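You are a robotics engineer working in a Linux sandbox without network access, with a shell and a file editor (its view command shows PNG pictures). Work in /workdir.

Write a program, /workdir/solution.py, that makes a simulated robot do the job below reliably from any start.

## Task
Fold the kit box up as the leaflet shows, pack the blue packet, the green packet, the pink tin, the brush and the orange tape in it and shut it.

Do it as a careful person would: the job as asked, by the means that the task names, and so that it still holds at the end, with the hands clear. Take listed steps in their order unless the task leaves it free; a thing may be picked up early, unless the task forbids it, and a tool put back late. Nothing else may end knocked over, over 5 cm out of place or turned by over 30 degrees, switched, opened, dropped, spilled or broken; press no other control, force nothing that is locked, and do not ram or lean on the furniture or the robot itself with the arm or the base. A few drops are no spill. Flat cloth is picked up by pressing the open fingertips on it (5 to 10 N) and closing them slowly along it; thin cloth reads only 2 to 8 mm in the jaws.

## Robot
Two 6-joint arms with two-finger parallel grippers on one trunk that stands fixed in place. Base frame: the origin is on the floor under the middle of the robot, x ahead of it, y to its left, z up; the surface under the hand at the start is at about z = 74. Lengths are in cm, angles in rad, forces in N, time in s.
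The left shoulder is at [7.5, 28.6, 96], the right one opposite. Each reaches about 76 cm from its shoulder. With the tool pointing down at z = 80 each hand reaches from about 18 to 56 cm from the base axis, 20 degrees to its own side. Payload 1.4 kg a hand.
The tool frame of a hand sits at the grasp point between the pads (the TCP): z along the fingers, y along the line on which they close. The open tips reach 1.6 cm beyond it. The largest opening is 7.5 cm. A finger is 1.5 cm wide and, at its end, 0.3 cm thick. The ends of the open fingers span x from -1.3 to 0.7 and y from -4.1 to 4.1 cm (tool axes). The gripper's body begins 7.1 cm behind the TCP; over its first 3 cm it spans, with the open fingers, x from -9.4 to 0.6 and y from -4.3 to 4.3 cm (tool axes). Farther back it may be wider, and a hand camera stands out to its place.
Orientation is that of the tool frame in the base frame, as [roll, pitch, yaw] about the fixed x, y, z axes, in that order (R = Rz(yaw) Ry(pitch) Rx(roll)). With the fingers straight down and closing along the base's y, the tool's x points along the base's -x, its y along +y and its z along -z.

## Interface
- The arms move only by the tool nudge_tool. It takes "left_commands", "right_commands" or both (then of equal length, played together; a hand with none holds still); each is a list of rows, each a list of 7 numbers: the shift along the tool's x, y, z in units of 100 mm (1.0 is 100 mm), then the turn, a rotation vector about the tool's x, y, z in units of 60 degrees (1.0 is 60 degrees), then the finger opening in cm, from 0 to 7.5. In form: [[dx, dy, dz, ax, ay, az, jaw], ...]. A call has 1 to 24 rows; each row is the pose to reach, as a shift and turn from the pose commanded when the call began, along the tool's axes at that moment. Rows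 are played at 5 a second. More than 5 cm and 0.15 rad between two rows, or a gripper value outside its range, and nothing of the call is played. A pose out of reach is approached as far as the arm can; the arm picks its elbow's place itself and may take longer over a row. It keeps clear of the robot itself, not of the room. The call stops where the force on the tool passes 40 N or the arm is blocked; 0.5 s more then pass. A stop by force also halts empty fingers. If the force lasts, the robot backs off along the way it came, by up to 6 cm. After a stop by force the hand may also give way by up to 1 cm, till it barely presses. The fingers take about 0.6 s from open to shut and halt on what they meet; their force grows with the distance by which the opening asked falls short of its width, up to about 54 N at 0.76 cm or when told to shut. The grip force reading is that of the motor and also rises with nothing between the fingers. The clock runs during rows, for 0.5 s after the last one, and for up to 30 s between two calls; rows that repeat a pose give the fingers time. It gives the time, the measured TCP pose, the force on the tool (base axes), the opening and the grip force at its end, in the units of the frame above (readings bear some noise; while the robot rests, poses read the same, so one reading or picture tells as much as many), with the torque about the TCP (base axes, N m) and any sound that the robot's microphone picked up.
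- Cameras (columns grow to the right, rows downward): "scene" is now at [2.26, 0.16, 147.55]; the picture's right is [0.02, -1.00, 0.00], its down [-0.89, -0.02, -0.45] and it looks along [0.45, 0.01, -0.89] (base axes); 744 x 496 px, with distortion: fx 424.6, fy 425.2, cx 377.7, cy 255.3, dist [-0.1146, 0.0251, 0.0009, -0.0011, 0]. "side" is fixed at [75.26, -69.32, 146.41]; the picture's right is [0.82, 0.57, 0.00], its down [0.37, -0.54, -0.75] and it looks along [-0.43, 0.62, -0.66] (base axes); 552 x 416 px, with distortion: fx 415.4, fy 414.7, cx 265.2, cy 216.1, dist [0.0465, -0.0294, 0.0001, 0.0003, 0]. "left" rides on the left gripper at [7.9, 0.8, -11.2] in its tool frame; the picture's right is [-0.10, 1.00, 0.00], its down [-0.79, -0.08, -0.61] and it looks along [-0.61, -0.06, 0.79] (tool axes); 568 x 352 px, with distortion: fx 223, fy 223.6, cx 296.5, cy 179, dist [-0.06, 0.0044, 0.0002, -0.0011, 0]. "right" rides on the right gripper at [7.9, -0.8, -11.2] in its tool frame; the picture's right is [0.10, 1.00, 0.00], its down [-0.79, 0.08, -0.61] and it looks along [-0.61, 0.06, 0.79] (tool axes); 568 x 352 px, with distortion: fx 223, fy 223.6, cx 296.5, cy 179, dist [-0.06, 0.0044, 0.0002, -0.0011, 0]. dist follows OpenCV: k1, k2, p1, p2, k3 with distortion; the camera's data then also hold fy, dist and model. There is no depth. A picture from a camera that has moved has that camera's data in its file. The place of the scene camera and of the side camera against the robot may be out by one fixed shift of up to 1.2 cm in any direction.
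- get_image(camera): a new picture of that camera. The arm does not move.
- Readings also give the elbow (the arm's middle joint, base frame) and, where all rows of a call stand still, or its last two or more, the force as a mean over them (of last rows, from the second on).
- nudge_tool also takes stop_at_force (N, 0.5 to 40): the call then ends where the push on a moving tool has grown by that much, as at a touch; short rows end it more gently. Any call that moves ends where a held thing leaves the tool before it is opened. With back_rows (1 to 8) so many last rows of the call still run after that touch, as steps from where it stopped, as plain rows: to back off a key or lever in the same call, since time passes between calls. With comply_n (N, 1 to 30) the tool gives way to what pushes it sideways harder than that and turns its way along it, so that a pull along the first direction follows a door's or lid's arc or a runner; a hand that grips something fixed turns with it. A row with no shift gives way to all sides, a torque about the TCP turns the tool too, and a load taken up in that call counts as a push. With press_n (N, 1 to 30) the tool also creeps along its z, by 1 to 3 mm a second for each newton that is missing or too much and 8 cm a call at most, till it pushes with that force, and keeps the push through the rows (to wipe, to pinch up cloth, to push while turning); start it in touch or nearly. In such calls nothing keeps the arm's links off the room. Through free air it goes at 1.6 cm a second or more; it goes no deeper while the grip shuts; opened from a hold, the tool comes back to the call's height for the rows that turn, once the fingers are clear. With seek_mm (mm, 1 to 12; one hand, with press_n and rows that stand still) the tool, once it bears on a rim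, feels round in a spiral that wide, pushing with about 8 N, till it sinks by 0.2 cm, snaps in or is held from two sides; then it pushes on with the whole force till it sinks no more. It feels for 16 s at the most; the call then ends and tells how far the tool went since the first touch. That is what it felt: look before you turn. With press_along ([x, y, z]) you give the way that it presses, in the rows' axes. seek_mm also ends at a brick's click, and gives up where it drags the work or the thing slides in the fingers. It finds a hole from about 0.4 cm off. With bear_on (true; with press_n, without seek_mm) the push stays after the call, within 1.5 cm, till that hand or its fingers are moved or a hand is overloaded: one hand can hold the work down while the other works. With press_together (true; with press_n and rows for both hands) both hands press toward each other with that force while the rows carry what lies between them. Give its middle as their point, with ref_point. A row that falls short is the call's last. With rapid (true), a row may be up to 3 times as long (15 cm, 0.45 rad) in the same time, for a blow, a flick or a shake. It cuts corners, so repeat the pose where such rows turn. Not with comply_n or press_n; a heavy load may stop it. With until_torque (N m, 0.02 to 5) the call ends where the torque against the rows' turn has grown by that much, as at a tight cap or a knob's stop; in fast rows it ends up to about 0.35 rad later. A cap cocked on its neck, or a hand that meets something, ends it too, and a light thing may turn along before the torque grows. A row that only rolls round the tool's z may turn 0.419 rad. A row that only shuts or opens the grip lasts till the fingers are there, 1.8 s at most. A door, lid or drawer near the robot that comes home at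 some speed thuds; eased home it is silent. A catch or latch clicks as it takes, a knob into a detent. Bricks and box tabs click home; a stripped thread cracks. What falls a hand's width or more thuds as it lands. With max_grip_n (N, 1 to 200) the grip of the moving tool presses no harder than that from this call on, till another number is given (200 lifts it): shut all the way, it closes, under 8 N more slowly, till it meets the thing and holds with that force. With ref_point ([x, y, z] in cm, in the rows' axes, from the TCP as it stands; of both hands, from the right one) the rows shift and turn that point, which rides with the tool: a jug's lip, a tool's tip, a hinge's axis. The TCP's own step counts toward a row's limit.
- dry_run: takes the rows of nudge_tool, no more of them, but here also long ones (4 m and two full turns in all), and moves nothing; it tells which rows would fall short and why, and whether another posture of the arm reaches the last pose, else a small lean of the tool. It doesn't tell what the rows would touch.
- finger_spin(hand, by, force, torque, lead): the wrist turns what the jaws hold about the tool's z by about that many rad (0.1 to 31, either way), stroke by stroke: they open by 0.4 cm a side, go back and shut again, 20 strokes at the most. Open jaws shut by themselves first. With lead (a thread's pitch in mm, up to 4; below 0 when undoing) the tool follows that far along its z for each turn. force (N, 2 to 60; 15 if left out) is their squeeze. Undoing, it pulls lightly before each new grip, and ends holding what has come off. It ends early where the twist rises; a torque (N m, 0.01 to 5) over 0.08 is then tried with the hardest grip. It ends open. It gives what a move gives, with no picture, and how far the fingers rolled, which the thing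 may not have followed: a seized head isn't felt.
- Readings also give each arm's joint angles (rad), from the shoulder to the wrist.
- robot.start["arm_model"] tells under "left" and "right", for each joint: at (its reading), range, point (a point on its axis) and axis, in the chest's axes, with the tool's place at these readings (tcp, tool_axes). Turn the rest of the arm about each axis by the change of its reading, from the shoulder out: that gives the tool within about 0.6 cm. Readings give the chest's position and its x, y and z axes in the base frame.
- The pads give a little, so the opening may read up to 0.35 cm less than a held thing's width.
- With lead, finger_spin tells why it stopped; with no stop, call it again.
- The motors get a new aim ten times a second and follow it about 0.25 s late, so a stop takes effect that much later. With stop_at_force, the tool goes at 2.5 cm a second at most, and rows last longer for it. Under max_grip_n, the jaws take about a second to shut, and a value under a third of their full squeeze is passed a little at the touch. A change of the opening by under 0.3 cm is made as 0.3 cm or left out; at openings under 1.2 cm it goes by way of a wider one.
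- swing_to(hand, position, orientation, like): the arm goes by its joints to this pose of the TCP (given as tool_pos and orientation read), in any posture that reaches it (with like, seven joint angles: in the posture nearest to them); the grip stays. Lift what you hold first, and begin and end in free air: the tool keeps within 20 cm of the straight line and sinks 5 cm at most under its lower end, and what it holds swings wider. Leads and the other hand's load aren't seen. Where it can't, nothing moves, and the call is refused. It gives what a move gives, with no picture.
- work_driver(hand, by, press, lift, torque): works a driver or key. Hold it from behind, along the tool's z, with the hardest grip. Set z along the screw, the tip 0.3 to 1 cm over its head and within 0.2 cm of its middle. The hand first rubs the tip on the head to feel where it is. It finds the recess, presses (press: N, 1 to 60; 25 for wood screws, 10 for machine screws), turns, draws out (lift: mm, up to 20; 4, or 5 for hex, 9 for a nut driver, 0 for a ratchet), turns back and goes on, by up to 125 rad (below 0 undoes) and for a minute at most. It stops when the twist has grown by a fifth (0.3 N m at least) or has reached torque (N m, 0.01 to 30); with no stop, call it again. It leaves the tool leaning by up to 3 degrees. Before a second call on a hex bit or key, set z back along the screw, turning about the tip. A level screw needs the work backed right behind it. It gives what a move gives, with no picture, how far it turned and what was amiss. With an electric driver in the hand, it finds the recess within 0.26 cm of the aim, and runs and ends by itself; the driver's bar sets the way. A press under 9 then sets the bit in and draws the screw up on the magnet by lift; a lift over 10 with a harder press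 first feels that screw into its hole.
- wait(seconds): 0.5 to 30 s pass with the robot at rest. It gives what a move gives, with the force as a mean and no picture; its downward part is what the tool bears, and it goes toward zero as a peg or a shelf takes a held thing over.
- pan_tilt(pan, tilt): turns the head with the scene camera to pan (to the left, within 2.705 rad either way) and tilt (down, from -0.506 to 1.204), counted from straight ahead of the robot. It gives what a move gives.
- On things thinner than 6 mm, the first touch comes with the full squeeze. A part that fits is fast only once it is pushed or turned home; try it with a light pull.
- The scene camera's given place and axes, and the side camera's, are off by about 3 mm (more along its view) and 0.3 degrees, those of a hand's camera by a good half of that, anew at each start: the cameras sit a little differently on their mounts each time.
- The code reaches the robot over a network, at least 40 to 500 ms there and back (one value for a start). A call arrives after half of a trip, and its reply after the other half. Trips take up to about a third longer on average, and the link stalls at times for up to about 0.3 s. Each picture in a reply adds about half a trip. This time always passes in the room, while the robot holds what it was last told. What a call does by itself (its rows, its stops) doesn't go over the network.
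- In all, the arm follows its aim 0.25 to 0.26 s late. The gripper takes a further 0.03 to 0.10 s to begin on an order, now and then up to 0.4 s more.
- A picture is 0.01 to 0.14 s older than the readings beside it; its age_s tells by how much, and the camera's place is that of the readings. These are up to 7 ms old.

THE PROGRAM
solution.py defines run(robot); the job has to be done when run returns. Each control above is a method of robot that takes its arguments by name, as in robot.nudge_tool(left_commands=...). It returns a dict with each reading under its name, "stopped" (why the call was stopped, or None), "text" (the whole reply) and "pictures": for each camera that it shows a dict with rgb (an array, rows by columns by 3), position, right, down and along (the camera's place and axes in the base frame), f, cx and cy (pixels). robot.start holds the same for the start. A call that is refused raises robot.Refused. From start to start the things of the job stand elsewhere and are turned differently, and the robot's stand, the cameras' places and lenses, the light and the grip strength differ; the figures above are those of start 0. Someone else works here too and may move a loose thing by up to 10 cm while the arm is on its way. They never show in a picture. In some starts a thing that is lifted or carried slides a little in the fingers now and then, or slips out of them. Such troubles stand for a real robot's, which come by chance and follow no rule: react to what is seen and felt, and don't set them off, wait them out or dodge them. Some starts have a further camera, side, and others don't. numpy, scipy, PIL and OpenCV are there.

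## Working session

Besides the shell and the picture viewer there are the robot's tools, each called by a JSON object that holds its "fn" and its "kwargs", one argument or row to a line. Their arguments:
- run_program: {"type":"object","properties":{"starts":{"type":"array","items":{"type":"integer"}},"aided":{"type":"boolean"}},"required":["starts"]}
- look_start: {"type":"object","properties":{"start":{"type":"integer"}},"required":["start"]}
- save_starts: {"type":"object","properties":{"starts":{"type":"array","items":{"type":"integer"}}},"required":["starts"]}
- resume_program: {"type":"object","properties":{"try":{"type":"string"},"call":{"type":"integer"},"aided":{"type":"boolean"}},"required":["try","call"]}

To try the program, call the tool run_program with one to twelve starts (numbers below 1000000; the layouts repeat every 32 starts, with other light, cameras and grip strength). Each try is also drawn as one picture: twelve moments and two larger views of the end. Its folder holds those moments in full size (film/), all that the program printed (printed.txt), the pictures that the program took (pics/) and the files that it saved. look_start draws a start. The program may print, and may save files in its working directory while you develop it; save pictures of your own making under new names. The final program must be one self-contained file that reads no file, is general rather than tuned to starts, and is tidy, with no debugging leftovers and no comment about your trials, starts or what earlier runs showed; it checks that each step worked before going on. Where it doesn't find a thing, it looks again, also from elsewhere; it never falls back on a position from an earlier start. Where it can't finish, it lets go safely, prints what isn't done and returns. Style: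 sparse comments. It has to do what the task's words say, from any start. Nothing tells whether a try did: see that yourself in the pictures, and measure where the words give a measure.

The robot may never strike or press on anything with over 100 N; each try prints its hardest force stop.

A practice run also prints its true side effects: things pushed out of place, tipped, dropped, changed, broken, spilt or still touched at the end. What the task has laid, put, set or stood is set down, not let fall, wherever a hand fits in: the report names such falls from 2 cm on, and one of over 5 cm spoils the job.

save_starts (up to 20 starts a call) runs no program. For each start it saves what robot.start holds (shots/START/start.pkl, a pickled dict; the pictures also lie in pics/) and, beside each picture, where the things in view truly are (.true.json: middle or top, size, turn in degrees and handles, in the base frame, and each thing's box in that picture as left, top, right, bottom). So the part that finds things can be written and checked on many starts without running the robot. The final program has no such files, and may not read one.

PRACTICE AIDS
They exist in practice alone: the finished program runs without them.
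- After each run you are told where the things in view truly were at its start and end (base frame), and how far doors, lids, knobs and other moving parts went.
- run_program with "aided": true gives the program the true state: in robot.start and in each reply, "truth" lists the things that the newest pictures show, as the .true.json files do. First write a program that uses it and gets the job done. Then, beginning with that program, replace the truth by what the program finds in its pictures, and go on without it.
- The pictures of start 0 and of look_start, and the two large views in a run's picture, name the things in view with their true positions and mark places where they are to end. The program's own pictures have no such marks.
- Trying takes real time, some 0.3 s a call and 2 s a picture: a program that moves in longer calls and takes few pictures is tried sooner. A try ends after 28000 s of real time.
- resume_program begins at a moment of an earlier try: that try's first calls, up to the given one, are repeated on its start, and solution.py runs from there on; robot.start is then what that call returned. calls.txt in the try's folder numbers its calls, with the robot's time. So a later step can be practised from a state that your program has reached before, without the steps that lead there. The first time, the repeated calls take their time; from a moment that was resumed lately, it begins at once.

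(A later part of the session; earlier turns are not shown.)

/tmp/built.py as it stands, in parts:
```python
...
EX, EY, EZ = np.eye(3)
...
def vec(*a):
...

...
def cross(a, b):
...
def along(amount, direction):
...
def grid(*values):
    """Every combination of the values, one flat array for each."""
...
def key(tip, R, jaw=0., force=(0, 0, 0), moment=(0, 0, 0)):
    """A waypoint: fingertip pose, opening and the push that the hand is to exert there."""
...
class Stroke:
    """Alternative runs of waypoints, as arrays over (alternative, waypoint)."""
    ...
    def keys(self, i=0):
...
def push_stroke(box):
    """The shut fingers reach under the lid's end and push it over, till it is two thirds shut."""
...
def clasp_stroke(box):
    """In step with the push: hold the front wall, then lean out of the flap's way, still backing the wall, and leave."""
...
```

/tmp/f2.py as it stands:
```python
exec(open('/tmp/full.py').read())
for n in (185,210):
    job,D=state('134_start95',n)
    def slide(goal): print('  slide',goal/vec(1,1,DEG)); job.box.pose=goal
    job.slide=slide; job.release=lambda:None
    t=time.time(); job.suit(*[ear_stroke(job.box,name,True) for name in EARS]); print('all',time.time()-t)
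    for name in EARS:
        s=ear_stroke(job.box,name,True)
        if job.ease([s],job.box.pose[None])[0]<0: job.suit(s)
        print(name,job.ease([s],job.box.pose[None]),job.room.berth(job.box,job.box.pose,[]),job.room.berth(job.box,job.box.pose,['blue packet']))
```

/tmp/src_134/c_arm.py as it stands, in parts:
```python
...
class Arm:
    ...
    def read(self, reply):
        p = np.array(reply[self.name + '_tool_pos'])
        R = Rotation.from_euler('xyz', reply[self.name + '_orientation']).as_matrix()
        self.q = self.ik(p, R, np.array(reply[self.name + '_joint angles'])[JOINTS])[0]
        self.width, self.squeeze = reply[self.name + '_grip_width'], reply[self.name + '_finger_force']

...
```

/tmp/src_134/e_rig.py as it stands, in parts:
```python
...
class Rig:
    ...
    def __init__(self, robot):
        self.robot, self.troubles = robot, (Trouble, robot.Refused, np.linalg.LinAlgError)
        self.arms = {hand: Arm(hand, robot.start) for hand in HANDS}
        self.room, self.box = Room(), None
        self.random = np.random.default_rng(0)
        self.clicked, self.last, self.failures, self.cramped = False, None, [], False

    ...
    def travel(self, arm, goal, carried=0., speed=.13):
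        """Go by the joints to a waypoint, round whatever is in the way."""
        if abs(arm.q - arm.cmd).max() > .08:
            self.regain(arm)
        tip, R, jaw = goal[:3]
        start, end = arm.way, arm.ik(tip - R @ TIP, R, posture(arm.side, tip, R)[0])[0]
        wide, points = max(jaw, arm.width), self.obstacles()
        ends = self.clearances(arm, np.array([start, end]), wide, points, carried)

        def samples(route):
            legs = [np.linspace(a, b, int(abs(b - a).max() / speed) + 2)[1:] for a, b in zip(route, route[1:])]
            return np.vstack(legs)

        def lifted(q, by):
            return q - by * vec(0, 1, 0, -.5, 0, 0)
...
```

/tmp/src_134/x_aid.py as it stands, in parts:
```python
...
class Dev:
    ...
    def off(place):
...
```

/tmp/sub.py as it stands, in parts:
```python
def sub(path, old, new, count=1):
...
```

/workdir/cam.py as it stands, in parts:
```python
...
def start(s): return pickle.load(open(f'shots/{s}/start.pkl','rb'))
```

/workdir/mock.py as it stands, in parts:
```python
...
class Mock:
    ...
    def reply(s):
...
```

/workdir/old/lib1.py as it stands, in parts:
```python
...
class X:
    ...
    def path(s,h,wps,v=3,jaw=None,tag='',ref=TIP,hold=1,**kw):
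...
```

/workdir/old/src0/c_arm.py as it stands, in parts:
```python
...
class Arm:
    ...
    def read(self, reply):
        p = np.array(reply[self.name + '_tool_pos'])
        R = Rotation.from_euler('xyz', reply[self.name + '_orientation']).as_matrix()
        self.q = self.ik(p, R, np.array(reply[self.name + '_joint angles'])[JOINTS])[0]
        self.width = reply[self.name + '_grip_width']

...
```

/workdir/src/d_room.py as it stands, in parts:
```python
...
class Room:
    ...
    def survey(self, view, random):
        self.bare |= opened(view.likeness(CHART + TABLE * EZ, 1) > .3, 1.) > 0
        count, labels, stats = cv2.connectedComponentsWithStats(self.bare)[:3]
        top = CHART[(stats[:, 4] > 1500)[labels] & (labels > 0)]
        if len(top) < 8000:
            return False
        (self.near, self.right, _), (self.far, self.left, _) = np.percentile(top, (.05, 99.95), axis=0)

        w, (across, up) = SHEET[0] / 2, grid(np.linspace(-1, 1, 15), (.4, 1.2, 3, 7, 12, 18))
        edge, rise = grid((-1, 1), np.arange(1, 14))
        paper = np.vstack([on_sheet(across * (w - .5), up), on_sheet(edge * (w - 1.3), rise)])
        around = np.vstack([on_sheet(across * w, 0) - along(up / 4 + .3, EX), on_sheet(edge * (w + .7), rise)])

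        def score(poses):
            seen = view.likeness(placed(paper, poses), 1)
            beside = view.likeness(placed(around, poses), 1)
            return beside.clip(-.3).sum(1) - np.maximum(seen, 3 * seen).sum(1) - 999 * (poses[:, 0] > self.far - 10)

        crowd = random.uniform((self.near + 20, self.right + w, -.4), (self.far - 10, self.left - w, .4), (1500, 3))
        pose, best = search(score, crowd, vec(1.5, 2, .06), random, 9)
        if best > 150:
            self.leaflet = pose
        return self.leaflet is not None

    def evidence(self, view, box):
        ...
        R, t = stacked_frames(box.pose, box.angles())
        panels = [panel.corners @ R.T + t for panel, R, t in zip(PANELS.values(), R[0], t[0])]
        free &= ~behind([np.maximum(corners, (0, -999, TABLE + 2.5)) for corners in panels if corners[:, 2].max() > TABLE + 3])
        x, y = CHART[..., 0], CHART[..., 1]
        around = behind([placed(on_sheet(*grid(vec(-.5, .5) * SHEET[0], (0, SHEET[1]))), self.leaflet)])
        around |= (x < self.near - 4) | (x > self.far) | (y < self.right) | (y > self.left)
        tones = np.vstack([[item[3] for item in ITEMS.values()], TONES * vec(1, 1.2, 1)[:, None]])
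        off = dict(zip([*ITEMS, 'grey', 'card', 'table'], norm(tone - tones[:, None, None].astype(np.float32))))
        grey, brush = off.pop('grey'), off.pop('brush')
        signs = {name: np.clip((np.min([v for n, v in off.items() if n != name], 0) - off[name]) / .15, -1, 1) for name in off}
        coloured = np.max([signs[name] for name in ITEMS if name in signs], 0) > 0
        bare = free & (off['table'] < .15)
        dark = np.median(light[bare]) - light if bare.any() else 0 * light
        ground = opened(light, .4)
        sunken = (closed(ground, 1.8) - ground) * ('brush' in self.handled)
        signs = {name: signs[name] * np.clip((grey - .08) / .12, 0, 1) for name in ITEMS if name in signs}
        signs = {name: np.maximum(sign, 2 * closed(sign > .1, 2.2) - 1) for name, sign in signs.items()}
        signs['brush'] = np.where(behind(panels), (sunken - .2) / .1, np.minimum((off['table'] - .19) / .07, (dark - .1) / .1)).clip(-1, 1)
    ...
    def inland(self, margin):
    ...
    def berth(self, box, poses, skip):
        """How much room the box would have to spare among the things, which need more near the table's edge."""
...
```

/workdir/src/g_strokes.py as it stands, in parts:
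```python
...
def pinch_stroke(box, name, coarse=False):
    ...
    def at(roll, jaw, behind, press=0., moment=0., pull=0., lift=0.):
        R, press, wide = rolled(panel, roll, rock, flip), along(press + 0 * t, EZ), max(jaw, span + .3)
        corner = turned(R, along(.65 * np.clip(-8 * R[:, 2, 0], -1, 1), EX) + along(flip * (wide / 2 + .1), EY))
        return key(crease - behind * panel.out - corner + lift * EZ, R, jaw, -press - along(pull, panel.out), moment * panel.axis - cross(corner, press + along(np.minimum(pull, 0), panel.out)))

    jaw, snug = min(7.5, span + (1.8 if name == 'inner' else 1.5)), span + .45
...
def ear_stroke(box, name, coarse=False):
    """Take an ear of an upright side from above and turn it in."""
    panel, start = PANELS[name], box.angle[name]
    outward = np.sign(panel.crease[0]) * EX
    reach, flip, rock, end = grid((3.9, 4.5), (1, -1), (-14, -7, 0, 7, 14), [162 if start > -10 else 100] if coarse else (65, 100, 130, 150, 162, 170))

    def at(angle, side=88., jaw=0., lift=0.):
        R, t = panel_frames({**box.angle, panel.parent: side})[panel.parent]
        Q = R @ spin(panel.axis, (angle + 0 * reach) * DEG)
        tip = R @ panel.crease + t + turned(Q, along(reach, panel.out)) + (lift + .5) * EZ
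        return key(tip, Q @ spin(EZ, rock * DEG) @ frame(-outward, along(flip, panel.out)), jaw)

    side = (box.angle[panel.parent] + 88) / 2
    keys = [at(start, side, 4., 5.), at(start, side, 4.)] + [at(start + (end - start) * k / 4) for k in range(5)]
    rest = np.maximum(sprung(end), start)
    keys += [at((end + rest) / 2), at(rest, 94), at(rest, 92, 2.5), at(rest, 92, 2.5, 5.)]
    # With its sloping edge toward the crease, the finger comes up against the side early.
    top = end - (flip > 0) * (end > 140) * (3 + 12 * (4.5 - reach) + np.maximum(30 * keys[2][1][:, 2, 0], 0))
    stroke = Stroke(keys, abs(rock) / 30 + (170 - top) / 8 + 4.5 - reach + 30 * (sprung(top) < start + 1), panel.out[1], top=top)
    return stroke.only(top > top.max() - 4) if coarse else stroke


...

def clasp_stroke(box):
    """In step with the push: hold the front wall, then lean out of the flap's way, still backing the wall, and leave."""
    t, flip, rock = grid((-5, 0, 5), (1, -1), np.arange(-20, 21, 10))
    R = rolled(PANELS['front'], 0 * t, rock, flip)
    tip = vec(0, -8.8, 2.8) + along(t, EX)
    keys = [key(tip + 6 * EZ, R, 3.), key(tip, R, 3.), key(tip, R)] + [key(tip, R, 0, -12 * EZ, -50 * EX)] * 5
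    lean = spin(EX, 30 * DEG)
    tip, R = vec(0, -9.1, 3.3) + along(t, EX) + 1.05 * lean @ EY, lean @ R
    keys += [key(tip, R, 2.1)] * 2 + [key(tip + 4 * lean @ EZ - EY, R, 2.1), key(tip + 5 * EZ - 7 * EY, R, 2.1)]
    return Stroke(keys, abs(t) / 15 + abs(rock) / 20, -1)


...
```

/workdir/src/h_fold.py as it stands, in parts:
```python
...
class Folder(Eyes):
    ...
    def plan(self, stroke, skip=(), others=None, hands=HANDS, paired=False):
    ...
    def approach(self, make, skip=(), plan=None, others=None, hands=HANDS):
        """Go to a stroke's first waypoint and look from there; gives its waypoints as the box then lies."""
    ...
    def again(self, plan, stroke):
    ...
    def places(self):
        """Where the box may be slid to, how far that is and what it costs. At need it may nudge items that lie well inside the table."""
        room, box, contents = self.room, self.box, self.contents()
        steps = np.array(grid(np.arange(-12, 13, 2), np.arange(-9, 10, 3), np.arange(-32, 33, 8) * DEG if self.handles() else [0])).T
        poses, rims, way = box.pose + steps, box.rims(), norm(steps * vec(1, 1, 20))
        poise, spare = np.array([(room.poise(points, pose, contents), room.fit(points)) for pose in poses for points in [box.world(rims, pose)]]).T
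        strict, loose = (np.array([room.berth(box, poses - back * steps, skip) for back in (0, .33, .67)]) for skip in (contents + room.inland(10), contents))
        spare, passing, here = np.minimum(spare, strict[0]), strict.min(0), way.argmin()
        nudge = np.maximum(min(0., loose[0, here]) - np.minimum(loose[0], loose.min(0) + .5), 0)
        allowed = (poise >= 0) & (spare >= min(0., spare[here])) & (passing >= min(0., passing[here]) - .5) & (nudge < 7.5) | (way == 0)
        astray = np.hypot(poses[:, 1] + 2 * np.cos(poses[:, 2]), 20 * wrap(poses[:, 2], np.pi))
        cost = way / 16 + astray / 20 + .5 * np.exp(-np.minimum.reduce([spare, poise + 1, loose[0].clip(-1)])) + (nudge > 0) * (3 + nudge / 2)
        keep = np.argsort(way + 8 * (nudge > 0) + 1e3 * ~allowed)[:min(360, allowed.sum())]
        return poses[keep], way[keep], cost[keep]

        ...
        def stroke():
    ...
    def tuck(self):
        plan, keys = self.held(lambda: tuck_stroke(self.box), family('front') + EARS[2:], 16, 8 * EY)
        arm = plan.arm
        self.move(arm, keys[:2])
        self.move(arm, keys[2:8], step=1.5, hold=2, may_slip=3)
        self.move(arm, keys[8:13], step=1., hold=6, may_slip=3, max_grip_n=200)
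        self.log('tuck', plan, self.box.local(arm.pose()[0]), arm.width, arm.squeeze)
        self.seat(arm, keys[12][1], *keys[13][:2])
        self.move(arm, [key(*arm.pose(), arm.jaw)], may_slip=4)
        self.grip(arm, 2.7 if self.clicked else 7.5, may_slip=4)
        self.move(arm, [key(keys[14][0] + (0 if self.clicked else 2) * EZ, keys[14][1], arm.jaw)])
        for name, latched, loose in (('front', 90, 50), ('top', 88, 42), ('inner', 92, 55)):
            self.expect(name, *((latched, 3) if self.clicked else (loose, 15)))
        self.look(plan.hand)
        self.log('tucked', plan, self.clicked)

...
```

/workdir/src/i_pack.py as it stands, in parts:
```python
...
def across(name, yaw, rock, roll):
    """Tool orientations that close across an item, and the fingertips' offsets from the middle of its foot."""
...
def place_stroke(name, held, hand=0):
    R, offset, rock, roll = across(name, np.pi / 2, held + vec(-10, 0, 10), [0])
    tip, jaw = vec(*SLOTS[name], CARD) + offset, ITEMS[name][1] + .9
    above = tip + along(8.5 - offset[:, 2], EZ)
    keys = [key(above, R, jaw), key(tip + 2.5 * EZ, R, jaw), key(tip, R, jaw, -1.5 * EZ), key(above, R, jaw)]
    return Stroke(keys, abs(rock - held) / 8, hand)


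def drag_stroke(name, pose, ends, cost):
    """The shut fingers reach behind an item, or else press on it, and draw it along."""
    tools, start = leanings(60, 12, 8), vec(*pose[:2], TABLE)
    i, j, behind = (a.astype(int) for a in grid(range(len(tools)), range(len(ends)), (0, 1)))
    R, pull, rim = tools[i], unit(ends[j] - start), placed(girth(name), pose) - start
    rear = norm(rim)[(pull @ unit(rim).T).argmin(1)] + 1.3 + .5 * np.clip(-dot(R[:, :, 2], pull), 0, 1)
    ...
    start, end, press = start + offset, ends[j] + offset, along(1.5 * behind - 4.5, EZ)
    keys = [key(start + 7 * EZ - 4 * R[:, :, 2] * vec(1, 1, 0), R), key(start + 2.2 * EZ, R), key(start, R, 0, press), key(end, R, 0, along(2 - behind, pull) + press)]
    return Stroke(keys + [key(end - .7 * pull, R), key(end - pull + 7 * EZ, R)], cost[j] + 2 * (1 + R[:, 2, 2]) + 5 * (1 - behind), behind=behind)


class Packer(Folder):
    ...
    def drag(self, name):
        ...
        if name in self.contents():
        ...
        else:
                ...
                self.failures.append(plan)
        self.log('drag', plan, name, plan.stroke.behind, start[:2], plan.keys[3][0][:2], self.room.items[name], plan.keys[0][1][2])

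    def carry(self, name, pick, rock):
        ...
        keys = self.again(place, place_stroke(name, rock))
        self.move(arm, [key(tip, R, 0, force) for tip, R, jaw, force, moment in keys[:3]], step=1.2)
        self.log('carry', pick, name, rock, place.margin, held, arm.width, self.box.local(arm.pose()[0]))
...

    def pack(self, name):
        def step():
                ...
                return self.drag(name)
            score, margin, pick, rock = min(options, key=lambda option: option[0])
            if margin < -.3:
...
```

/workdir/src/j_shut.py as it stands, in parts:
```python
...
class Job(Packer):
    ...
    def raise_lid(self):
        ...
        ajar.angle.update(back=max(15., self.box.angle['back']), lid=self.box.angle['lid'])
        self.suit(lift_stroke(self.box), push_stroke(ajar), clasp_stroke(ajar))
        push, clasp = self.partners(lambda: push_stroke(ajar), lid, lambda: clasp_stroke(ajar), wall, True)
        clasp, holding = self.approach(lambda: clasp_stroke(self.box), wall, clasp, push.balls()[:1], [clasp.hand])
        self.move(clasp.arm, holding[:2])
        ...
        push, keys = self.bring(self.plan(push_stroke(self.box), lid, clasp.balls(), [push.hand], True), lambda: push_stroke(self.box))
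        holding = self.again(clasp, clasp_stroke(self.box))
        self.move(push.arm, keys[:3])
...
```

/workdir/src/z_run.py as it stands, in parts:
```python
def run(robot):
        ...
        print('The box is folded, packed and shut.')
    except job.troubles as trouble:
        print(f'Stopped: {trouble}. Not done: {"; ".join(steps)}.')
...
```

```bash
cd /workdir; python3 - <<'E'
import sys; sys.path.append('/tmp')
from sub import *
J='/workdir/src/j_shut.py'; P='/workdir/src/i_pack.py'; R='/workdir/src/d_room.py'
sub(G,"def clasp_stroke(box):","def clasp_stroke():")
sub(J,"push_stroke(ajar), clasp_stroke(ajar))","push_stroke(ajar), clasp_stroke())")
sub(J,"lid, lambda: clasp_stroke(ajar), wall","lid, clasp_stroke, wall")
sub(J,"self.approach(lambda: clasp_stroke(self.box), wall","self.approach(clasp_stroke, wall")
sub(J,"self.again(clasp, clasp_stroke(self.box))","self.again(clasp, clasp_stroke())")
sub(G,"""        return key(crease - behind * panel.out - corner + lift * EZ, R, jaw, -press - along(pull, panel.out), moment * panel.axis - cross(corner, press + along(np.minimum(pull, 0), panel.out)))""",
"""        return key(crease - behind * panel.out - corner + lift * EZ, R, jaw, -press - along(pull, panel.out),
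                   moment * panel.axis - cross(corner, press + along(np.minimum(pull, 0), panel.out)))""")
sub(G,"""    reach, flip, rock, end = grid((3.9, 4.5), (1, -1), (-14, -7, 0, 7, 14), [162 if start > -10 else 100] if coarse else (65, 100, 130, 150, 162, 170))""",
"""    ends = [162 if start > -10 else 100] if coarse else (65, 100, 130, 150, 162, 170)
    reach, flip, rock, end = grid((3.9, 4.5), (1, -1), (-14, -7, 0, 7, 14), ends)""")
sub(H,"""        strict, loose = (np.array([room.berth(box, poses - back * steps, skip) for back in (0, .33, .67)]) for skip in (contents + room.inland(10), contents))""",
"""        path = np.array([poses - back * steps for back in (0, .33, .67)])
        strict, loose = room.berth(box, path, contents + room.inland(10)), room.berth(box, path, contents)""")
sub(P,"""    keys = [key(start + 7 * EZ - 4 * R[:, :, 2] * vec(1, 1, 0), R), key(start + 2.2 * EZ, R), key(start, R, 0, press), key(end, R, 0, along(2 - behind, pull) + press)]
    return Stroke(keys + [key(end - .7 * pull, R), key(end - pull + 7 * EZ, R)], cost[j] + 2 * (1 + R[:, 2, 2]) + 5 * (1 - behind), behind=behind)""",
"""    keys = [key(start + 7 * EZ - 4 * R[:, :, 2] * vec(1, 1, 0), R), key(start + 2.2 * EZ, R), key(start, R, 0, press),
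            key(end, R, 0, along(2 - behind, pull) + press), key(end - .7 * pull, R), key(end - pull + 7 * EZ, R)]
    return Stroke(keys, cost[j] + 2 * (1 + R[:, 2, 2]) + 5 * (1 - behind))""")
sub(P,"plan, name, plan.stroke.behind, start[:2]","plan, name, start[:2]")
sub(P,"    R, offset, rock, roll = across(name, np.pi / 2, held + vec(-10, 0, 10), [0])","    R, offset, rock = across(name, np.pi / 2, held + vec(-10, 0, 10), [0])[:3]")
sub(P,"[key(tip, R, 0, force) for tip, R, jaw, force, moment in keys[:3]]","[key(*k[:2], 0, k[3]) for k in keys[:3]]")
sub(P,"            score, margin, pick, rock = min(options, key=lambda option: option[0])","            margin, pick, rock = min(options, key=lambda option: option[0])[1:]")
sub('/workdir/src/c_arm.py',"self.width, self.squeeze = reply[self.name + '_grip_width'], reply[self.name + '_finger_force']","self.width = reply[self.name + '_grip_width']")
sub(H,"arm.width, arm.squeeze)","arm.width)")
sub(R,"count, labels, stats = cv2.connectedComponentsWithStats(self.bare)[:3]","labels, stats = cv2.connectedComponentsWithStats(self.bare)[1:3]")
sub(R,"        grey, brush = off.pop('grey'), off.pop('brush')\n","        grey = off.pop('grey')\n        del off['brush']\n")
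sub('/workdir/src/e_rig.py',"(Trouble, robot.Refused, np.linalg.LinAlgError)","(Trouble, robot.Refused, ValueError, LookupError)")
sub('/workdir/src/z_run.py',"except job.troubles as trouble","except Exception as trouble")
E
python3 /tmp/f2.py | tail -9; ./mk.sh
```

```text
  slide [ 37.17  -3.19 -17.51]
  slide [37.17 -9.19  6.49]
  slide [41.17 -6.19 22.49]
back ear+ [3.11] -7.622758188783549 0.6446004680389521
back ear- [1.31] -7.622758188783549 0.6446004680389521
  slide [39.17 -6.19 -9.51]
front ear+ [4.22] -7.519894126792631 1.7219400723148155
  slide [ 43.17   2.81 -25.51]
front ear- [2.93] 0.4598056835337132 4.438231667485685
```

{"fn": "run_program", "kwargs": {
  "starts": [93,95,125,127,116,100,103,110,112,126,98,99],
  "aided": true
}}

```text
start 93: the program ran to its end; ended at 1789 s after 934 calls; force stops 0; side effects: none; picture: runs/137_start93/film.png
truly, at the start (base frame, cm): kit box middle [52.3, -10.4, 74.1], turned 14.0 degrees; blue packet middle [49.1, -47.2, 74.9], turned 163.0 degrees; kit box inside top [52.3, -10.2, 74.3], turned 14.0 degrees; green packet middle [52.8, -37.2, 74.9], turned 50.0 degrees; pink tin middle [66.1, -37.0, 74.8], turned -148.0 degrees; brush middle [41.4, 41.9, 74.9], turned 26.0 degrees; orange tape middle [50.4, 33.9, 74.9], turned -16.0 degrees; kit box left lid wing middle [35.3, 9.3, 74.1], turned to 0.0 degrees (shut 90.0, open 0.0); kit box left back ear middle [37.1, -2.2, 74.1], turned to 0.0 degrees (shut 90.0, open 0.0); kit box lid middle [46.7, 11.8, 74.1], turned to 0.0 degrees (shut 90.0, open 0.0); kit box lid flap middle [44.1, 22.3, 74.1], turned to 0.0 degrees (shut 90.0, open 0.0); kit box back wall middle [49.5, 1.0, 74.1], turned to -0.0 degrees (shut 90.0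, open 0.0); kit box left side middle [40.0, -13.5, 74.1], turned to 0.0 degrees (shut 90.0, open 0.0); kit box right lid wing middle [58.0, 15.0, 74.1], turned to 0.0 degrees (shut 90.0, open 0.0); kit box right back ear middle [61.8, 4.0, 74.1], turned to 0.0 degrees (shut 90.0, open 0.0); kit box left front ear middle [42.8, -24.9, 74.1], turned to -0.0 degrees (shut 90.0, open 0.0)
truly, at the end (base frame, cm): kit box middle [47.1, 3.8, 74.1], turned 168.0 degrees; blue packet middle [50.2, -0.8, 75.2], turned -101.0 degrees; kit box inside top [47.1, 3.7, 74.3], turned 168.0 degrees; green packet middle [40.7, 2.4, 75.2], turned 79.0 degrees; pink tin middle [43.4, 7.9, 75.1], turned -63.0 degrees; brush middle [45.5, 0.4, 75.2], turned 78.0 degrees; orange tape middle [50.9, 7.0, 75.2], turned -89.0 degrees; kit box right front ear middle [41.8, 13.9, 76.7], turned to 89.6 degrees (shut 90.0, open 0.0); kit box wall top middle [48.9, 12.5, 79.3], turned to 89.7 degrees (shut 90.0, open 0.0); kit box right side middle [37.2, 5.9, 76.7], turned to 89.6 degrees (shut 90.0, open 0.0); kit box front wall middle [49.0, 12.8, 76.7], turned to 89.5 degrees (shut 90.0, open 0.0); kit box right lid wing middle [37.5, 5.3, 76.9], turned to 89.5 degrees (shut 90.0, open 0.0); kit box inner wall middle [48.9, 12.2, 76.7], turned to 90.8 degrees (shut 90.0, open 0.0); kit box lid flap middle [48.8, 11.7, 76.5], turned to 83.8 degrees (shut 90.0, open 0.0)
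truly, parts that move: kit box left lid wing turns from 90 (shut) to 0 (open) degrees: 0 at the start, 0 to 172 on the way, 92.3 at the end; kit box left back ear turns from 90 (shut) to 0 (open) degrees: 0 at the start, -19.5 to 163.6 on the way, 89.8 at the end; kit box lid turns from 90 (shut) to 0 (open) degrees: 0 at the start, -1.7 to 94.5 on the way, 94.5 at the end; kit box lid flap turns from 90 (shut) to 0 (open) degrees: 0 at the start, 0 to 118.3 on the way, 83.8 at the end; kit box back wall turns from 90 (shut) to 0 (open) degrees: -0 at the start, -1.9 to 90.5 on the way, 87.7 at the end; kit box left side turns from 90 (shut) to 0 (open) degrees: 0 at the start, 0 to 146.2 on the way, 89.6 at the end; kit box right lid wing turns from 90 (shut) to 0 (open) degrees: 0 at the start, 0 to 172 on the way, 89.5 at the end; kit box right back ear turns from 90 (shut) to 0 (open) degrees: 0 at the start, -35.6 to 165.3 on the way, 89.8 at the end

start 95: the program ran to its end; ended at 2489 s after 1424 calls; force stops 0; side effects: wj kit tape on the floor; wj kit tape was dropped, not set down; picture: runs/137_start95/film.png
truly, at the start (base frame, cm): kit box middle [49.0, 2.1, 74.1], turned 0.0 degrees; blue packet middle [43.8, -23.7, 74.9], turned 153.0 degrees; kit box inside top [49.0, 2.3, 74.3], turned 0.0 degrees; green packet middle [54.8, -31.7, 74.9], turned -60.0 degrees; pink tin middle [36.9, -39.1, 74.8], turned -40.0 degrees; brush middle [50.9, 47.5, 74.9], turned 139.0 degrees; orange tape middle [29.5, 37.0, 74.9], turned -74.0 degrees; kit box left back ear middle [36.4, 13.9, 74.1], turned to 0.0 degrees (shut 90.0, open 0.0); kit box left lid wing middle [37.5, 25.5, 74.1], turned to 0.0 degrees (shut 90.0, open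 0.0); kit box back wall middle [49.1, 13.8, 74.1], turned to -0.0 degrees (shut 90.0, open 0.0); kit box lid middle [49.2, 25.0, 74.1], turned to 0.0 degrees (shut 90.0, open 0.0); kit box left side middle [36.3, 2.2, 74.1], turned to 0.0 degrees (shut 90.0, open 0.0); kit box lid flap middle [49.3, 35.8, 74.1], turned to 0.0 degrees (shut 90.0, open 0.0); kit box right lid wing middle [60.9, 25.3, 74.1], turned to 0.0 degrees (shut 90.0, open 0.0); kit box right back ear middle [61.8, 13.7, 74.1], turned to 0.0 degrees (shut 90.0, open 0.0); kit box left front ear middle [36.2, -9.5, 74.1], turned to -0.0 degrees (shut 90.0, open 0.0)
truly, at the end (base frame, cm): kit box middle [43.1, -4.3, 74.1], turned 7.0 degrees; blue packet middle [36.7, -1.8, 75.2], turned -83.0 degrees; kit box inside top [43.0, -4.1, 74.3], turned 7.0 degrees; green packet middle [47.4, 0.1, 75.2], turned 97.0 degrees; pink tin middle [46.2, -7.1, 75.1], turned 74.0 degrees; brush middle [42.6, 0.0, 75.2], turned 99.0 degrees; orange tape middle [2.9, 56.0, 2.3], turned -143.0 degrees; kit box lid flap middle [38.9, 28.1, 76.0], turned to 59.4 degrees (shut 90.0, open 0.0); kit box left lid wing middle [30.5, 17.5, 76.1], turned to 92.8 degrees (shut 90.0, open 0.0); kit box lid middle [40.1, 18.4, 74.2], turned to -0.1 degrees (shut 90.0, open 0.0); kit box left front ear middle [37.0, -14.0, 76.8], turned to 89.6 degrees (shut 90.0, open 0.0); kit box wall top middle [44.2, -13.1, 79.3], turned to 84.5 degrees (shut 90.0, open 0.0); kit box right lid wing middle [49.6, 20.0, 76.1], turned to 93.2 degrees (shut 90.0, open 0.0); kit box front wall middle [44.2, -13.4, 76.7], turned to 89.5 degrees (shut 90.0, open 0.0); kit box inner wall middle [44.2, -12.7, 76.8], turned to 94.7 degrees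 (shut 90.0, open 0.0); kit box left side middle [33.0, -5.6, 76.7], turned to 88.9 degrees (shut 90.0, open 0.0)
truly, parts that move: kit box left back ear turns from 90 (shut) to 0 (open) degrees: 0 at the start, -45 to 165.6 on the way, 87.5 at the end; kit box left lid wing turns from 90 (shut) to 0 (open) degrees: 0 at the start, 0 to 172 on the way, 92.8 at the end; kit box back wall turns from 90 (shut) to 0 (open) degrees: -0 at the start, -1.9 to 1.6 on the way, 0.1 at the end; kit box lid turns from 90 (shut) to 0 (open) degrees: 0 at the start, -0.3 to 1.5 on the way, -0.1 at the end; kit box left side turns from 90 (shut) to 0 (open) degrees: 0 at the start, 0 to 152.5 on the way, 88.9 at the end; kit box lid flap turns from 90 (shut) to 0 (open) degrees: 0 at the start, 0 to 117.6 on the way, 59.4 at the end; kit box right lid wing turns from 90 (shut) to 0 (open) degrees: 0 at the start, 0 to 172 on the way, 93.2 at the end; kit box right back ear turns from 90 (shut) to 0 (open) degrees: 0 at the start, -35.8 to 166.7 on the way, 87.8 at the end

start 125: the program ran to its end; ended at 2256 s after 1010 calls; force stops 1, the hardest at 40 N; side effects: none; picture: runs/137_start125/film.png
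truly, at the start (base frame, cm): kit box middle [52.3, -10.4, 74.1], turned 14.0 degrees; blue packet middle [49.1, -47.2, 74.9], turned 163.0 degrees; kit box inside top [52.3, -10.2, 74.3], turned 14.0 degrees; green packet middle [52.8, -37.2, 74.9], turned 50.0 degrees; pink tin middle [66.1, -37.0, 74.8], turned -148.0 degrees; brush middle [41.4, 41.9, 74.9], turned 26.0 degrees; orange tape middle [50.4, 33.9, 74.9], turned -16.0 degrees; kit box lid flap middle [44.1, 22.3, 74.1], turned to 0.0 degrees (shut 90.0, open 0.0); kit box lid middle [46.7, 11.8, 74.1], turned to 0.0 degrees (shut 90.0, open 0.0); kit box left front ear middle [42.8, -24.9, 74.1], turned to -0.0 degrees (shut 90.0, open 0.0); kit box left lid wing middle [35.3, 9.3, 74.1], turned to 0.0 degrees (shut 90.0, open 0.0); kit box right lid wing middle [58.0, 15.0, 74.1], turned to 0.0 degrees (shut 90.0, open 0.0)
truly, at the end (base frame, cm): kit box middle [45.8, 4.2, 74.1], turned 170.0 degrees; blue packet middle [48.9, 0.0, 75.2], turned -100.0 degrees; kit box inside top [45.8, 4.1, 74.3], turned 170.0 degrees; green packet middle [39.2, 3.0, 75.2], turned 80.0 degrees; pink tin middle [41.7, 9.1, 75.1], turned -53.0 degrees; brush middle [44.1, 0.5, 75.2], turned -101.0 degrees; orange tape middle [49.4, 7.1, 75.2], turned -123.0 degrees; kit box right front ear middle [40.2, 14.2, 76.7], turned to 89.6 degrees (shut 90.0, open 0.0); kit box wall top middle [47.3, 13.0, 79.3], turned to 89.8 degrees (shut 90.0, open 0.0); kit box front wall middle [47.4, 13.3, 76.7], turned to 89.5 degrees (shut 90.0, open 0.0); kit box inner wall middle [47.3, 12.6, 76.7], turned to 90.7 degrees (shut 90.0, open 0.0); kit box right side middle [35.8, 6.0, 76.7], turned to 89.5 degrees (shut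 90.0, open 0.0); kit box lid flap middle [47.2, 12.2, 76.7], turned to 84.6 degrees (shut 90.0, open 0.0); kit box right lid wing middle [36.2, 5.5, 77.0], turned to 89.7 degrees (shut 90.0, open 0.0)
truly, parts that move: kit box lid flap turns from 90 (shut) to 0 (open) degrees: 0 at the start, 0 to 121.8 on the way, 84.6 at the end; kit box lid turns from 90 (shut) to 0 (open) degrees: 0 at the start, -2.1 to 93.9 on the way, 93.8 at the end; kit box left front ear turns from 90 (shut) to 0 (open) degrees: -0 at the start, -21 to 163.6 on the way, 89.6 at the end; kit box left lid wing turns from 90 (shut) to 0 (open) degrees: 0 at the start, -0.1 to 172 on the way, 93.7 at the end; kit box right lid wing turns from 90 (shut) to 0 (open) degrees: 0 at the start, 0 to 172 on the way, 89.7 at the end; kit box left side turns from 90 (shut) to 0 (open) degrees: 0 at the start, 0 to 146.7 on the way, 89.5 at the end; kit box inner wall turns from 90 (shut) to 0 (open) degrees: -0 at the start, -0.1 to 122.3 on the way, 90.7 at the end; kit box back wall turns from 90 (shut) to 0 (open) degrees: -0 at the start, -2.6 to 90.5 on the way, 87.6 at the end

start 127: the program ran to its end; ended at 1777 s after 825 calls; force stops 1, the hardest at 40 N; side effects: none; picture: runs/137_start127/film.png
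truly, at the start (base frame, cm): kit box middle [49.0, 2.1, 74.1], turned 0.0 degrees; blue packet middle [43.8, -23.7, 74.9], turned 153.0 degrees; kit box inside top [49.0, 2.3, 74.3], turned 0.0 degrees; green packet middle [54.8, -31.6, 74.9], turned -60.0 degrees; pink tin middle [36.9, -39.1, 74.8], turned -40.0 degrees; brush middle [50.9, 47.5, 74.9], turned 139.0 degrees; orange tape middle [29.5, 37.0, 74.9], turned -74.0 degrees; kit box left back ear middle [36.4, 13.9, 74.1], turned to 0.0 degrees (shut 90.0, open 0.0); kit box left front ear middle [36.3, -9.5, 74.1], turned to -0.0 degrees (shut 90.0, open 0.0); kit box left side middle [36.3, 2.2, 74.1], turned to 0.0 degrees (shut 90.0, open 0.0); kit box left lid wing middle [37.5, 25.5, 74.1], turned to 0.0 degrees (shut 90.0, open 0.0); kit box back wall middle [49.1, 13.9, 74.1], turned to -0.0 degrees (shut 90.0, open 0.0); kit box inner wall middle [48.9, -15.3, 74.1], turned to -0.0 degrees (shut 90.0, open 0.0); kit box wall top middle [48.9, -12.5, 74.1], turned to -0.0 degrees (shut 90.0, open 0.0); kit box front wall middle [49.0, -9.6, 74.1], turned to -0.0 degrees (shut 90.0, open 0.0); kit box lid middle [49.2, 25.1, 74.1], turned to 0.0 degrees (shut 90.0, open 0.0)
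truly, at the end (base frame, cm): kit box middle [43.0, -5.7, 74.1], turned 11.0 degrees; blue packet middle [36.6, -2.9, 75.2], turned -78.0 degrees; kit box inside top [43.0, -5.5, 74.3], turned 11.0 degrees; green packet middle [46.7, -1.0, 75.2], turned 101.0 degrees; pink tin middle [46.6, -8.0, 75.1], turned 75.0 degrees; brush middle [42.1, -1.7, 75.2], turned 100.0 degrees; orange tape middle [39.4, -9.3, 75.2], turned -84.0 degrees; kit box left front ear middle [37.6, -15.7, 76.7], turned to 89.6 degrees (shut 90.0, open 0.0); kit box wall top middle [44.7, -14.4, 79.3], turned to 88.2 degrees (shut 90.0, open 0.0); kit box front wall middle [44.7, -14.7, 76.7], turned to 89.5 degrees (shut 90.0, open 0.0); kit box inner wall middle [44.6, -14.0, 76.8], turned to 91.5 degrees (shut 90.0, open 0.0); kit box lid flap middle [44.5, -13.6, 76.6], turned to 85.2 degrees (shut 90.0, open 0.0); kit box left side middle [33.0, -7.6, 76.7], turned to 89.6 degrees (shut 90.0, open 0.0); kit box left lid wing middle [33.4, -7.1, 77.0], turned to 89.5 degrees (shut 90.0, open 0.0)
truly, parts that move: kit box left back ear turns from 90 (shut) to 0 (open) degrees: 0 at the start, -44.3 to 166.4 on the way, 89.7 at the end; kit box left front ear turns from 90 (shut) to 0 (open) degrees: -0 at the start, -44.4 to 162.5 on the way, 89.6 at the end; kit box left side turns from 90 (shut) to 0 (open) degrees: 0 at the start, 0 to 152.3 on the way, 89.6 at the end; kit box left lid wing turns from 90 (shut) to 0 (open) degrees: 0 at the start, 0 to 172 on the way, 89.5 at the end; kit box back wall turns from 90 (shut) to 0 (open) degrees: -0 at the start, -2 to 90.5 on the way, 87.7 at the end; kit box inner wall turns from 90 (shut) to 0 (open) degrees: -0 at the start,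 -0.2 to 124 on the way, 91.5 at the end; kit box wall top turns from 90 (shut) to 0 (open) degrees: -0 at the start, -1.7 to 89 on the way, 88.2 at the end; kit box front wall turns from 90 (shut) to 0 (open) degrees: -0 at the start, -0.8 to 91.3 on the way, 89.5 at the end

start 116: the program ran to its end; ended at 1675 s after 872 calls; force stops 1, the hardest at 40 N; side effects: none; picture: runs/137_start116/film.png
truly, at the start (base frame, cm): kit box middle [50.6, -3.9, 74.1], turned 19.0 degrees; blue packet middle [44.5, -31.5, 74.9], turned -136.0 degrees; kit box inside top [50.5, -3.8, 74.3], turned 19.0 degrees; green packet middle [58.8, -40.7, 74.9], turned 97.0 degrees; pink tin middle [61.9, -27.0, 74.8], turned -106.0 degrees; brush middle [38.6, 37.3, 74.9], turned 53.0 degrees; orange tape middle [65.7, 25.1, 74.9], turned 80.0 degrees; kit box lid flap middle [39.8, 28.0, 74.1], turned to 0.0 degrees (shut 90.0, open 0.0); kit box lid middle [43.3, 17.8, 74.1], turned to -0.0 degrees (shut 90.0, open 0.0); kit box right lid wing middle [54.2, 21.9, 74.1], turned to 0.0 degrees (shut 90.0, open 0.0); kit box left lid wing middle [32.1, 14.4, 74.1], turned to 0.0 degrees (shut 90.0, open 0.0); kit box left front ear middle [42.3, -19.1, 74.1], turned to -0.0 degrees (shut 90.0, open 0.0)
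truly, at the end (base frame, cm): kit box middle [48.2, 5.9, 74.1], turned 170.0 degrees; blue packet middle [51.9, 1.1, 75.2], turned -100.0 degrees; kit box inside top [48.2, 5.7, 74.3], turned 170.0 degrees; green packet middle [40.9, 3.0, 75.2], turned -96.0 degrees; pink tin middle [44.8, 9.6, 75.1], turned -110.0 degrees; brush middle [46.5, 1.7, 75.2], turned -100.0 degrees; orange tape middle [51.9, 8.6, 75.2], turned -16.0 degrees; kit box right front ear middle [42.6, 15.8, 76.7], turned to 89.6 degrees (shut 90.0, open 0.0); kit box wall top middle [49.8, 14.6, 79.3], turned to 88.4 degrees (shut 90.0, open 0.0); kit box right side middle [38.2, 7.6, 76.7], turned to 89.7 degrees (shut 90.0, open 0.0); kit box right lid wing middle [38.6, 7.1, 77.1], turned to 89.5 degrees (shut 90.0, open 0.0); kit box front wall middle [49.8, 14.9, 76.7], turned to 89.4 degrees (shut 90.0, open 0.0); kit box inner wall middle [49.7, 14.2, 76.8], turned to 90.8 degrees (shut 90.0, open 0.0); kit box lid flap middle [49.6, 13.8, 76.8], turned to 86.3 degrees (shut 90.0, open 0.0)
truly, parts that move: kit box lid flap turns from 90 (shut) to 0 (open) degrees: 0 at the start, 0 to 123.2 on the way, 86.3 at the end; kit box lid turns from 90 (shut) to 0 (open) degrees: -0 at the start, -1.3 to 94.5 on the way, 93.4 at the end; kit box right lid wing turns from 90 (shut) to 0 (open) degrees: 0 at the start, 0 to 172 on the way, 89.5 at the end; kit box left lid wing turns from 90 (shut) to 0 (open) degrees: 0 at the start, 0 to 172 on the way, 90.4 at the end; kit box left front ear turns from 90 (shut) to 0 (open) degrees: -0 at the start, -33.4 to 150.8 on the way, 89.6 at the end; kit box left side turns from 90 (shut) to 0 (open) degrees: 0 at the start, 0 to 149.1 on the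 way, 89.7 at the end; kit box back wall turns from 90 (shut) to 0 (open) degrees: -0 at the start, -1.8 to 90.5 on the way, 87.7 at the end; kit box right back ear turns from 90 (shut) to 0 (open) degrees: 0 at the start, -38.8 to 167.3 on the way, 89.5 at the end

start 100: the program ran to its end; ended at 1793 s after 819 calls; force stops 0; side effects: none; picture: runs/137_start100/film.png
truly, at the start (base frame, cm): kit box middle [47.6, -4.0, 74.1], turned 2.0 degrees; blue packet middle [66.5, -30.0, 74.9], turned -73.0 degrees; kit box inside top [47.6, -3.8, 74.3], turned 2.0 degrees; green packet middle [56.8, -35.4, 74.9], turned 11.0 degrees; pink tin middle [48.4, -46.1, 74.8], turned 81.0 degrees; brush middle [48.3, 37.9, 74.9], turned 5.0 degrees; orange tape middle [63.0, 34.1, 74.9], turned -2.0 degrees; kit box lid flap middle [46.7, 29.7, 74.1], turned to 0.0 degrees (shut 90.0, open 0.0); kit box left lid wing middle [35.3, 18.9, 74.1], turned to 0.0 degrees (shut 90.0, open 0.0); kit box lid middle [47.0, 18.9, 74.1], turned to 0.0 degrees (shut 90.0, open 0.0); kit box inner wall middle [48.1, -21.5, 74.1], turned to -0.0 degrees (shut 90.0, open 0.0); kit box right lid wing middle [58.7, 19.6, 74.1], turned to 0.0 degrees (shut 90.0, open 0.0); kit box left front ear middle [35.3, -16.1, 74.1], turned to -0.0 degrees (shut 90.0, open 0.0)
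truly, at the end (base frame, cm): kit box middle [47.7, 4.7, 74.1], turned 168.0 degrees; blue packet middle [51.6, 0.0, 75.2], turned 75.0 degrees; kit box inside top [47.7, 4.5, 74.3], turned 168.0 degrees; green packet middle [40.9, 1.5, 75.2], turned 80.0 degrees; pink tin middle [44.7, 8.5, 75.1], turned 107.0 degrees; brush middle [46.0, 1.5, 75.2], turned 78.0 degrees; orange tape middle [51.5, 7.5, 75.2], turned -142.0 degrees; kit box right front ear middle [42.4, 14.8, 76.7], turned to 89.6 degrees (shut 90.0, open 0.0); kit box wall top middle [49.5, 13.4, 79.3], turned to 88.3 degrees (shut 90.0, open 0.0); kit box right side middle [37.7, 6.7, 76.7], turned to 89.6 degrees (shut 90.0, open 0.0); kit box right lid wing middle [38.1, 6.3, 77.3], turned to 89.7 degrees (shut 90.0, open 0.0)
truly, parts that move: kit box lid flap turns from 90 (shut) to 0 (open) degrees: 0 at the start, 0 to 131.1 on the way, 87.3 at the end; kit box left lid wing turns from 90 (shut) to 0 (open) degrees: 0 at the start, 0 to 172 on the way, 91.8 at the end; kit box lid turns from 90 (shut) to 0 (open) degrees: 0 at the start, -1.9 to 93.1 on the way, 92.4 at the end; kit box inner wall turns from 90 (shut) to 0 (open) degrees: -0 at the start, -0.1 to 122.7 on the way, 90.8 at the end; kit box right lid wing turns from 90 (shut) to 0 (open) degrees: 0 at the start, 0 to 172 on the way, 89.7 at the end; kit box left front ear turns from 90 (shut) to 0 (open) degrees: -0 at the start, -20.3 to 149 on the way, 89.6 at the end; kit box left back ear turns from 90 (shut) to 0 (open) degrees: 0 at the start, -20.4 to 166.4 on the way, 89.9 at the end; kit box wall top turns from 90 (shut) to 0 (open) degrees: -0 at the start, -2.7 to 89.7 on the way, 88.3 at the end

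start 103: the program ran to its end; ended at 2189 s after 916 calls; force stops 1, the hardest at 40 N; side effects: none; picture: runs/137_start103/film.png
truly, at the start (base frame, cm): kit box middle [50.3, -6.7, 74.1], turned 18.0 degrees; blue packet middle [41.4, -34.5, 74.9], turned 156.0 degrees; kit box inside top [50.3, -6.6, 74.3], turned 18.0 degrees; green packet middle [66.1, -29.0, 74.9], turned 42.0 degrees; pink tin middle [67.9, -40.1, 74.8], turned 129.0 degrees; brush middle [48.4, 43.9, 74.9], turned -131.0 degrees; orange tape middle [65.0, 32.8, 74.9], turned 135.0 degrees; kit box lid flap middle [40.0, 25.3, 74.1], turned to 0.0 degrees (shut 90.0, open 0.0); kit box left lid wing middle [32.0, 11.8, 74.1], turned to 0.0 degrees (shut 90.0, open 0.0); kit box lid middle [43.3, 15.1, 74.1], turned to -0.0 degrees (shut 90.0, open 0.0); kit box left front ear middle [41.8, -21.8, 74.1], turned to -0.0 degrees (shut 90.0, open 0.0); kit box right lid wing middle [54.3, 19.0, 74.1], turned to 0.0 degrees (shut 90.0, open 0.0); clamp bar middle [65.0, -74.0, 74.5], turned 0.0 degrees
truly, at the end (base frame, cm): kit box middle [48.7, -15.1, 74.1], turned 5.0 degrees; blue packet middle [42.2, -12.2, 75.2], turned -89.0 degrees; kit box inside top [48.7, -15.0, 74.3], turned 5.0 degrees; green packet middle [52.4, -10.5, 75.2], turned 90.0 degrees; pink tin middle [51.7, -16.0, 75.1], turned -104.0 degrees; brush middle [47.7, -10.2, 75.2], turned 94.0 degrees; orange tape middle [44.1, -18.6, 75.2], turned 60.0 degrees; kit box left front ear middle [42.3, -24.6, 76.8], turned to 89.6 degrees (shut 90.0, open 0.0); kit box left side middle [38.5, -16.1, 76.7], turned to 89.0 degrees (shut 90.0, open 0.0); kit box wall top middle [49.5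, -23.9, 79.3], turned to 85.2 degrees (shut 90.0, open 0.0); kit box front wall middle [49.5, -24.3, 76.7], turned to 89.5 degrees (shut 90.0, open 0.0); kit box inner wall middle [49.5, -23.6, 76.8], turned to 93.9 degrees (shut 90.0, open 0.0); kit box left lid wing middle [38.1, -7.5, 86.3], turned to 86.9 degrees (shut 90.0, open 0.0); kit box lid flap middle [48.1, -8.5, 95.4], turned to 64.1 degrees (shut 90.0, open 0.0)
truly, parts that move: kit box lid flap turns from 90 (shut) to 0 (open) degrees: 0 at the start, 0 to 125 on the way, 64.1 at the end; kit box left lid wing turns from 90 (shut) to 0 (open) degrees: 0 at the start, 0 to 172 on the way, 86.9 at the end; kit box lid turns from 90 (shut) to 0 (open) degrees: -0 at the start, -0.9 to 92.9 on the way, 53.7 at the end; kit box left front ear turns from 90 (shut) to 0 (open) degrees: -0 at the start, -22.4 to 168.4 on the way, 89.6 at the end; kit box right lid wing turns from 90 (shut) to 0 (open) degrees: 0 at the start, 0 to 172 on the way, 87.4 at the end; kit box left side turns from 90 (shut) to 0 (open) degrees: 0 at the start, 0 to 147.3 on the way, 89 at the end; kit box inner wall turns from 90 (shut) to 0 (open) degrees: -0 at the start, -0 to 122.7 on the way, 93.9 at the end; kit box back wall turns from 90 (shut) to 0 (open) degrees: -0 at the start, -2 to 90.5 on the way, 49 at the end

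start 110: the program ran to its end; ended at 1672 s after 834 calls; force stops 0; side effects: none; picture: runs/137_start110/film.png
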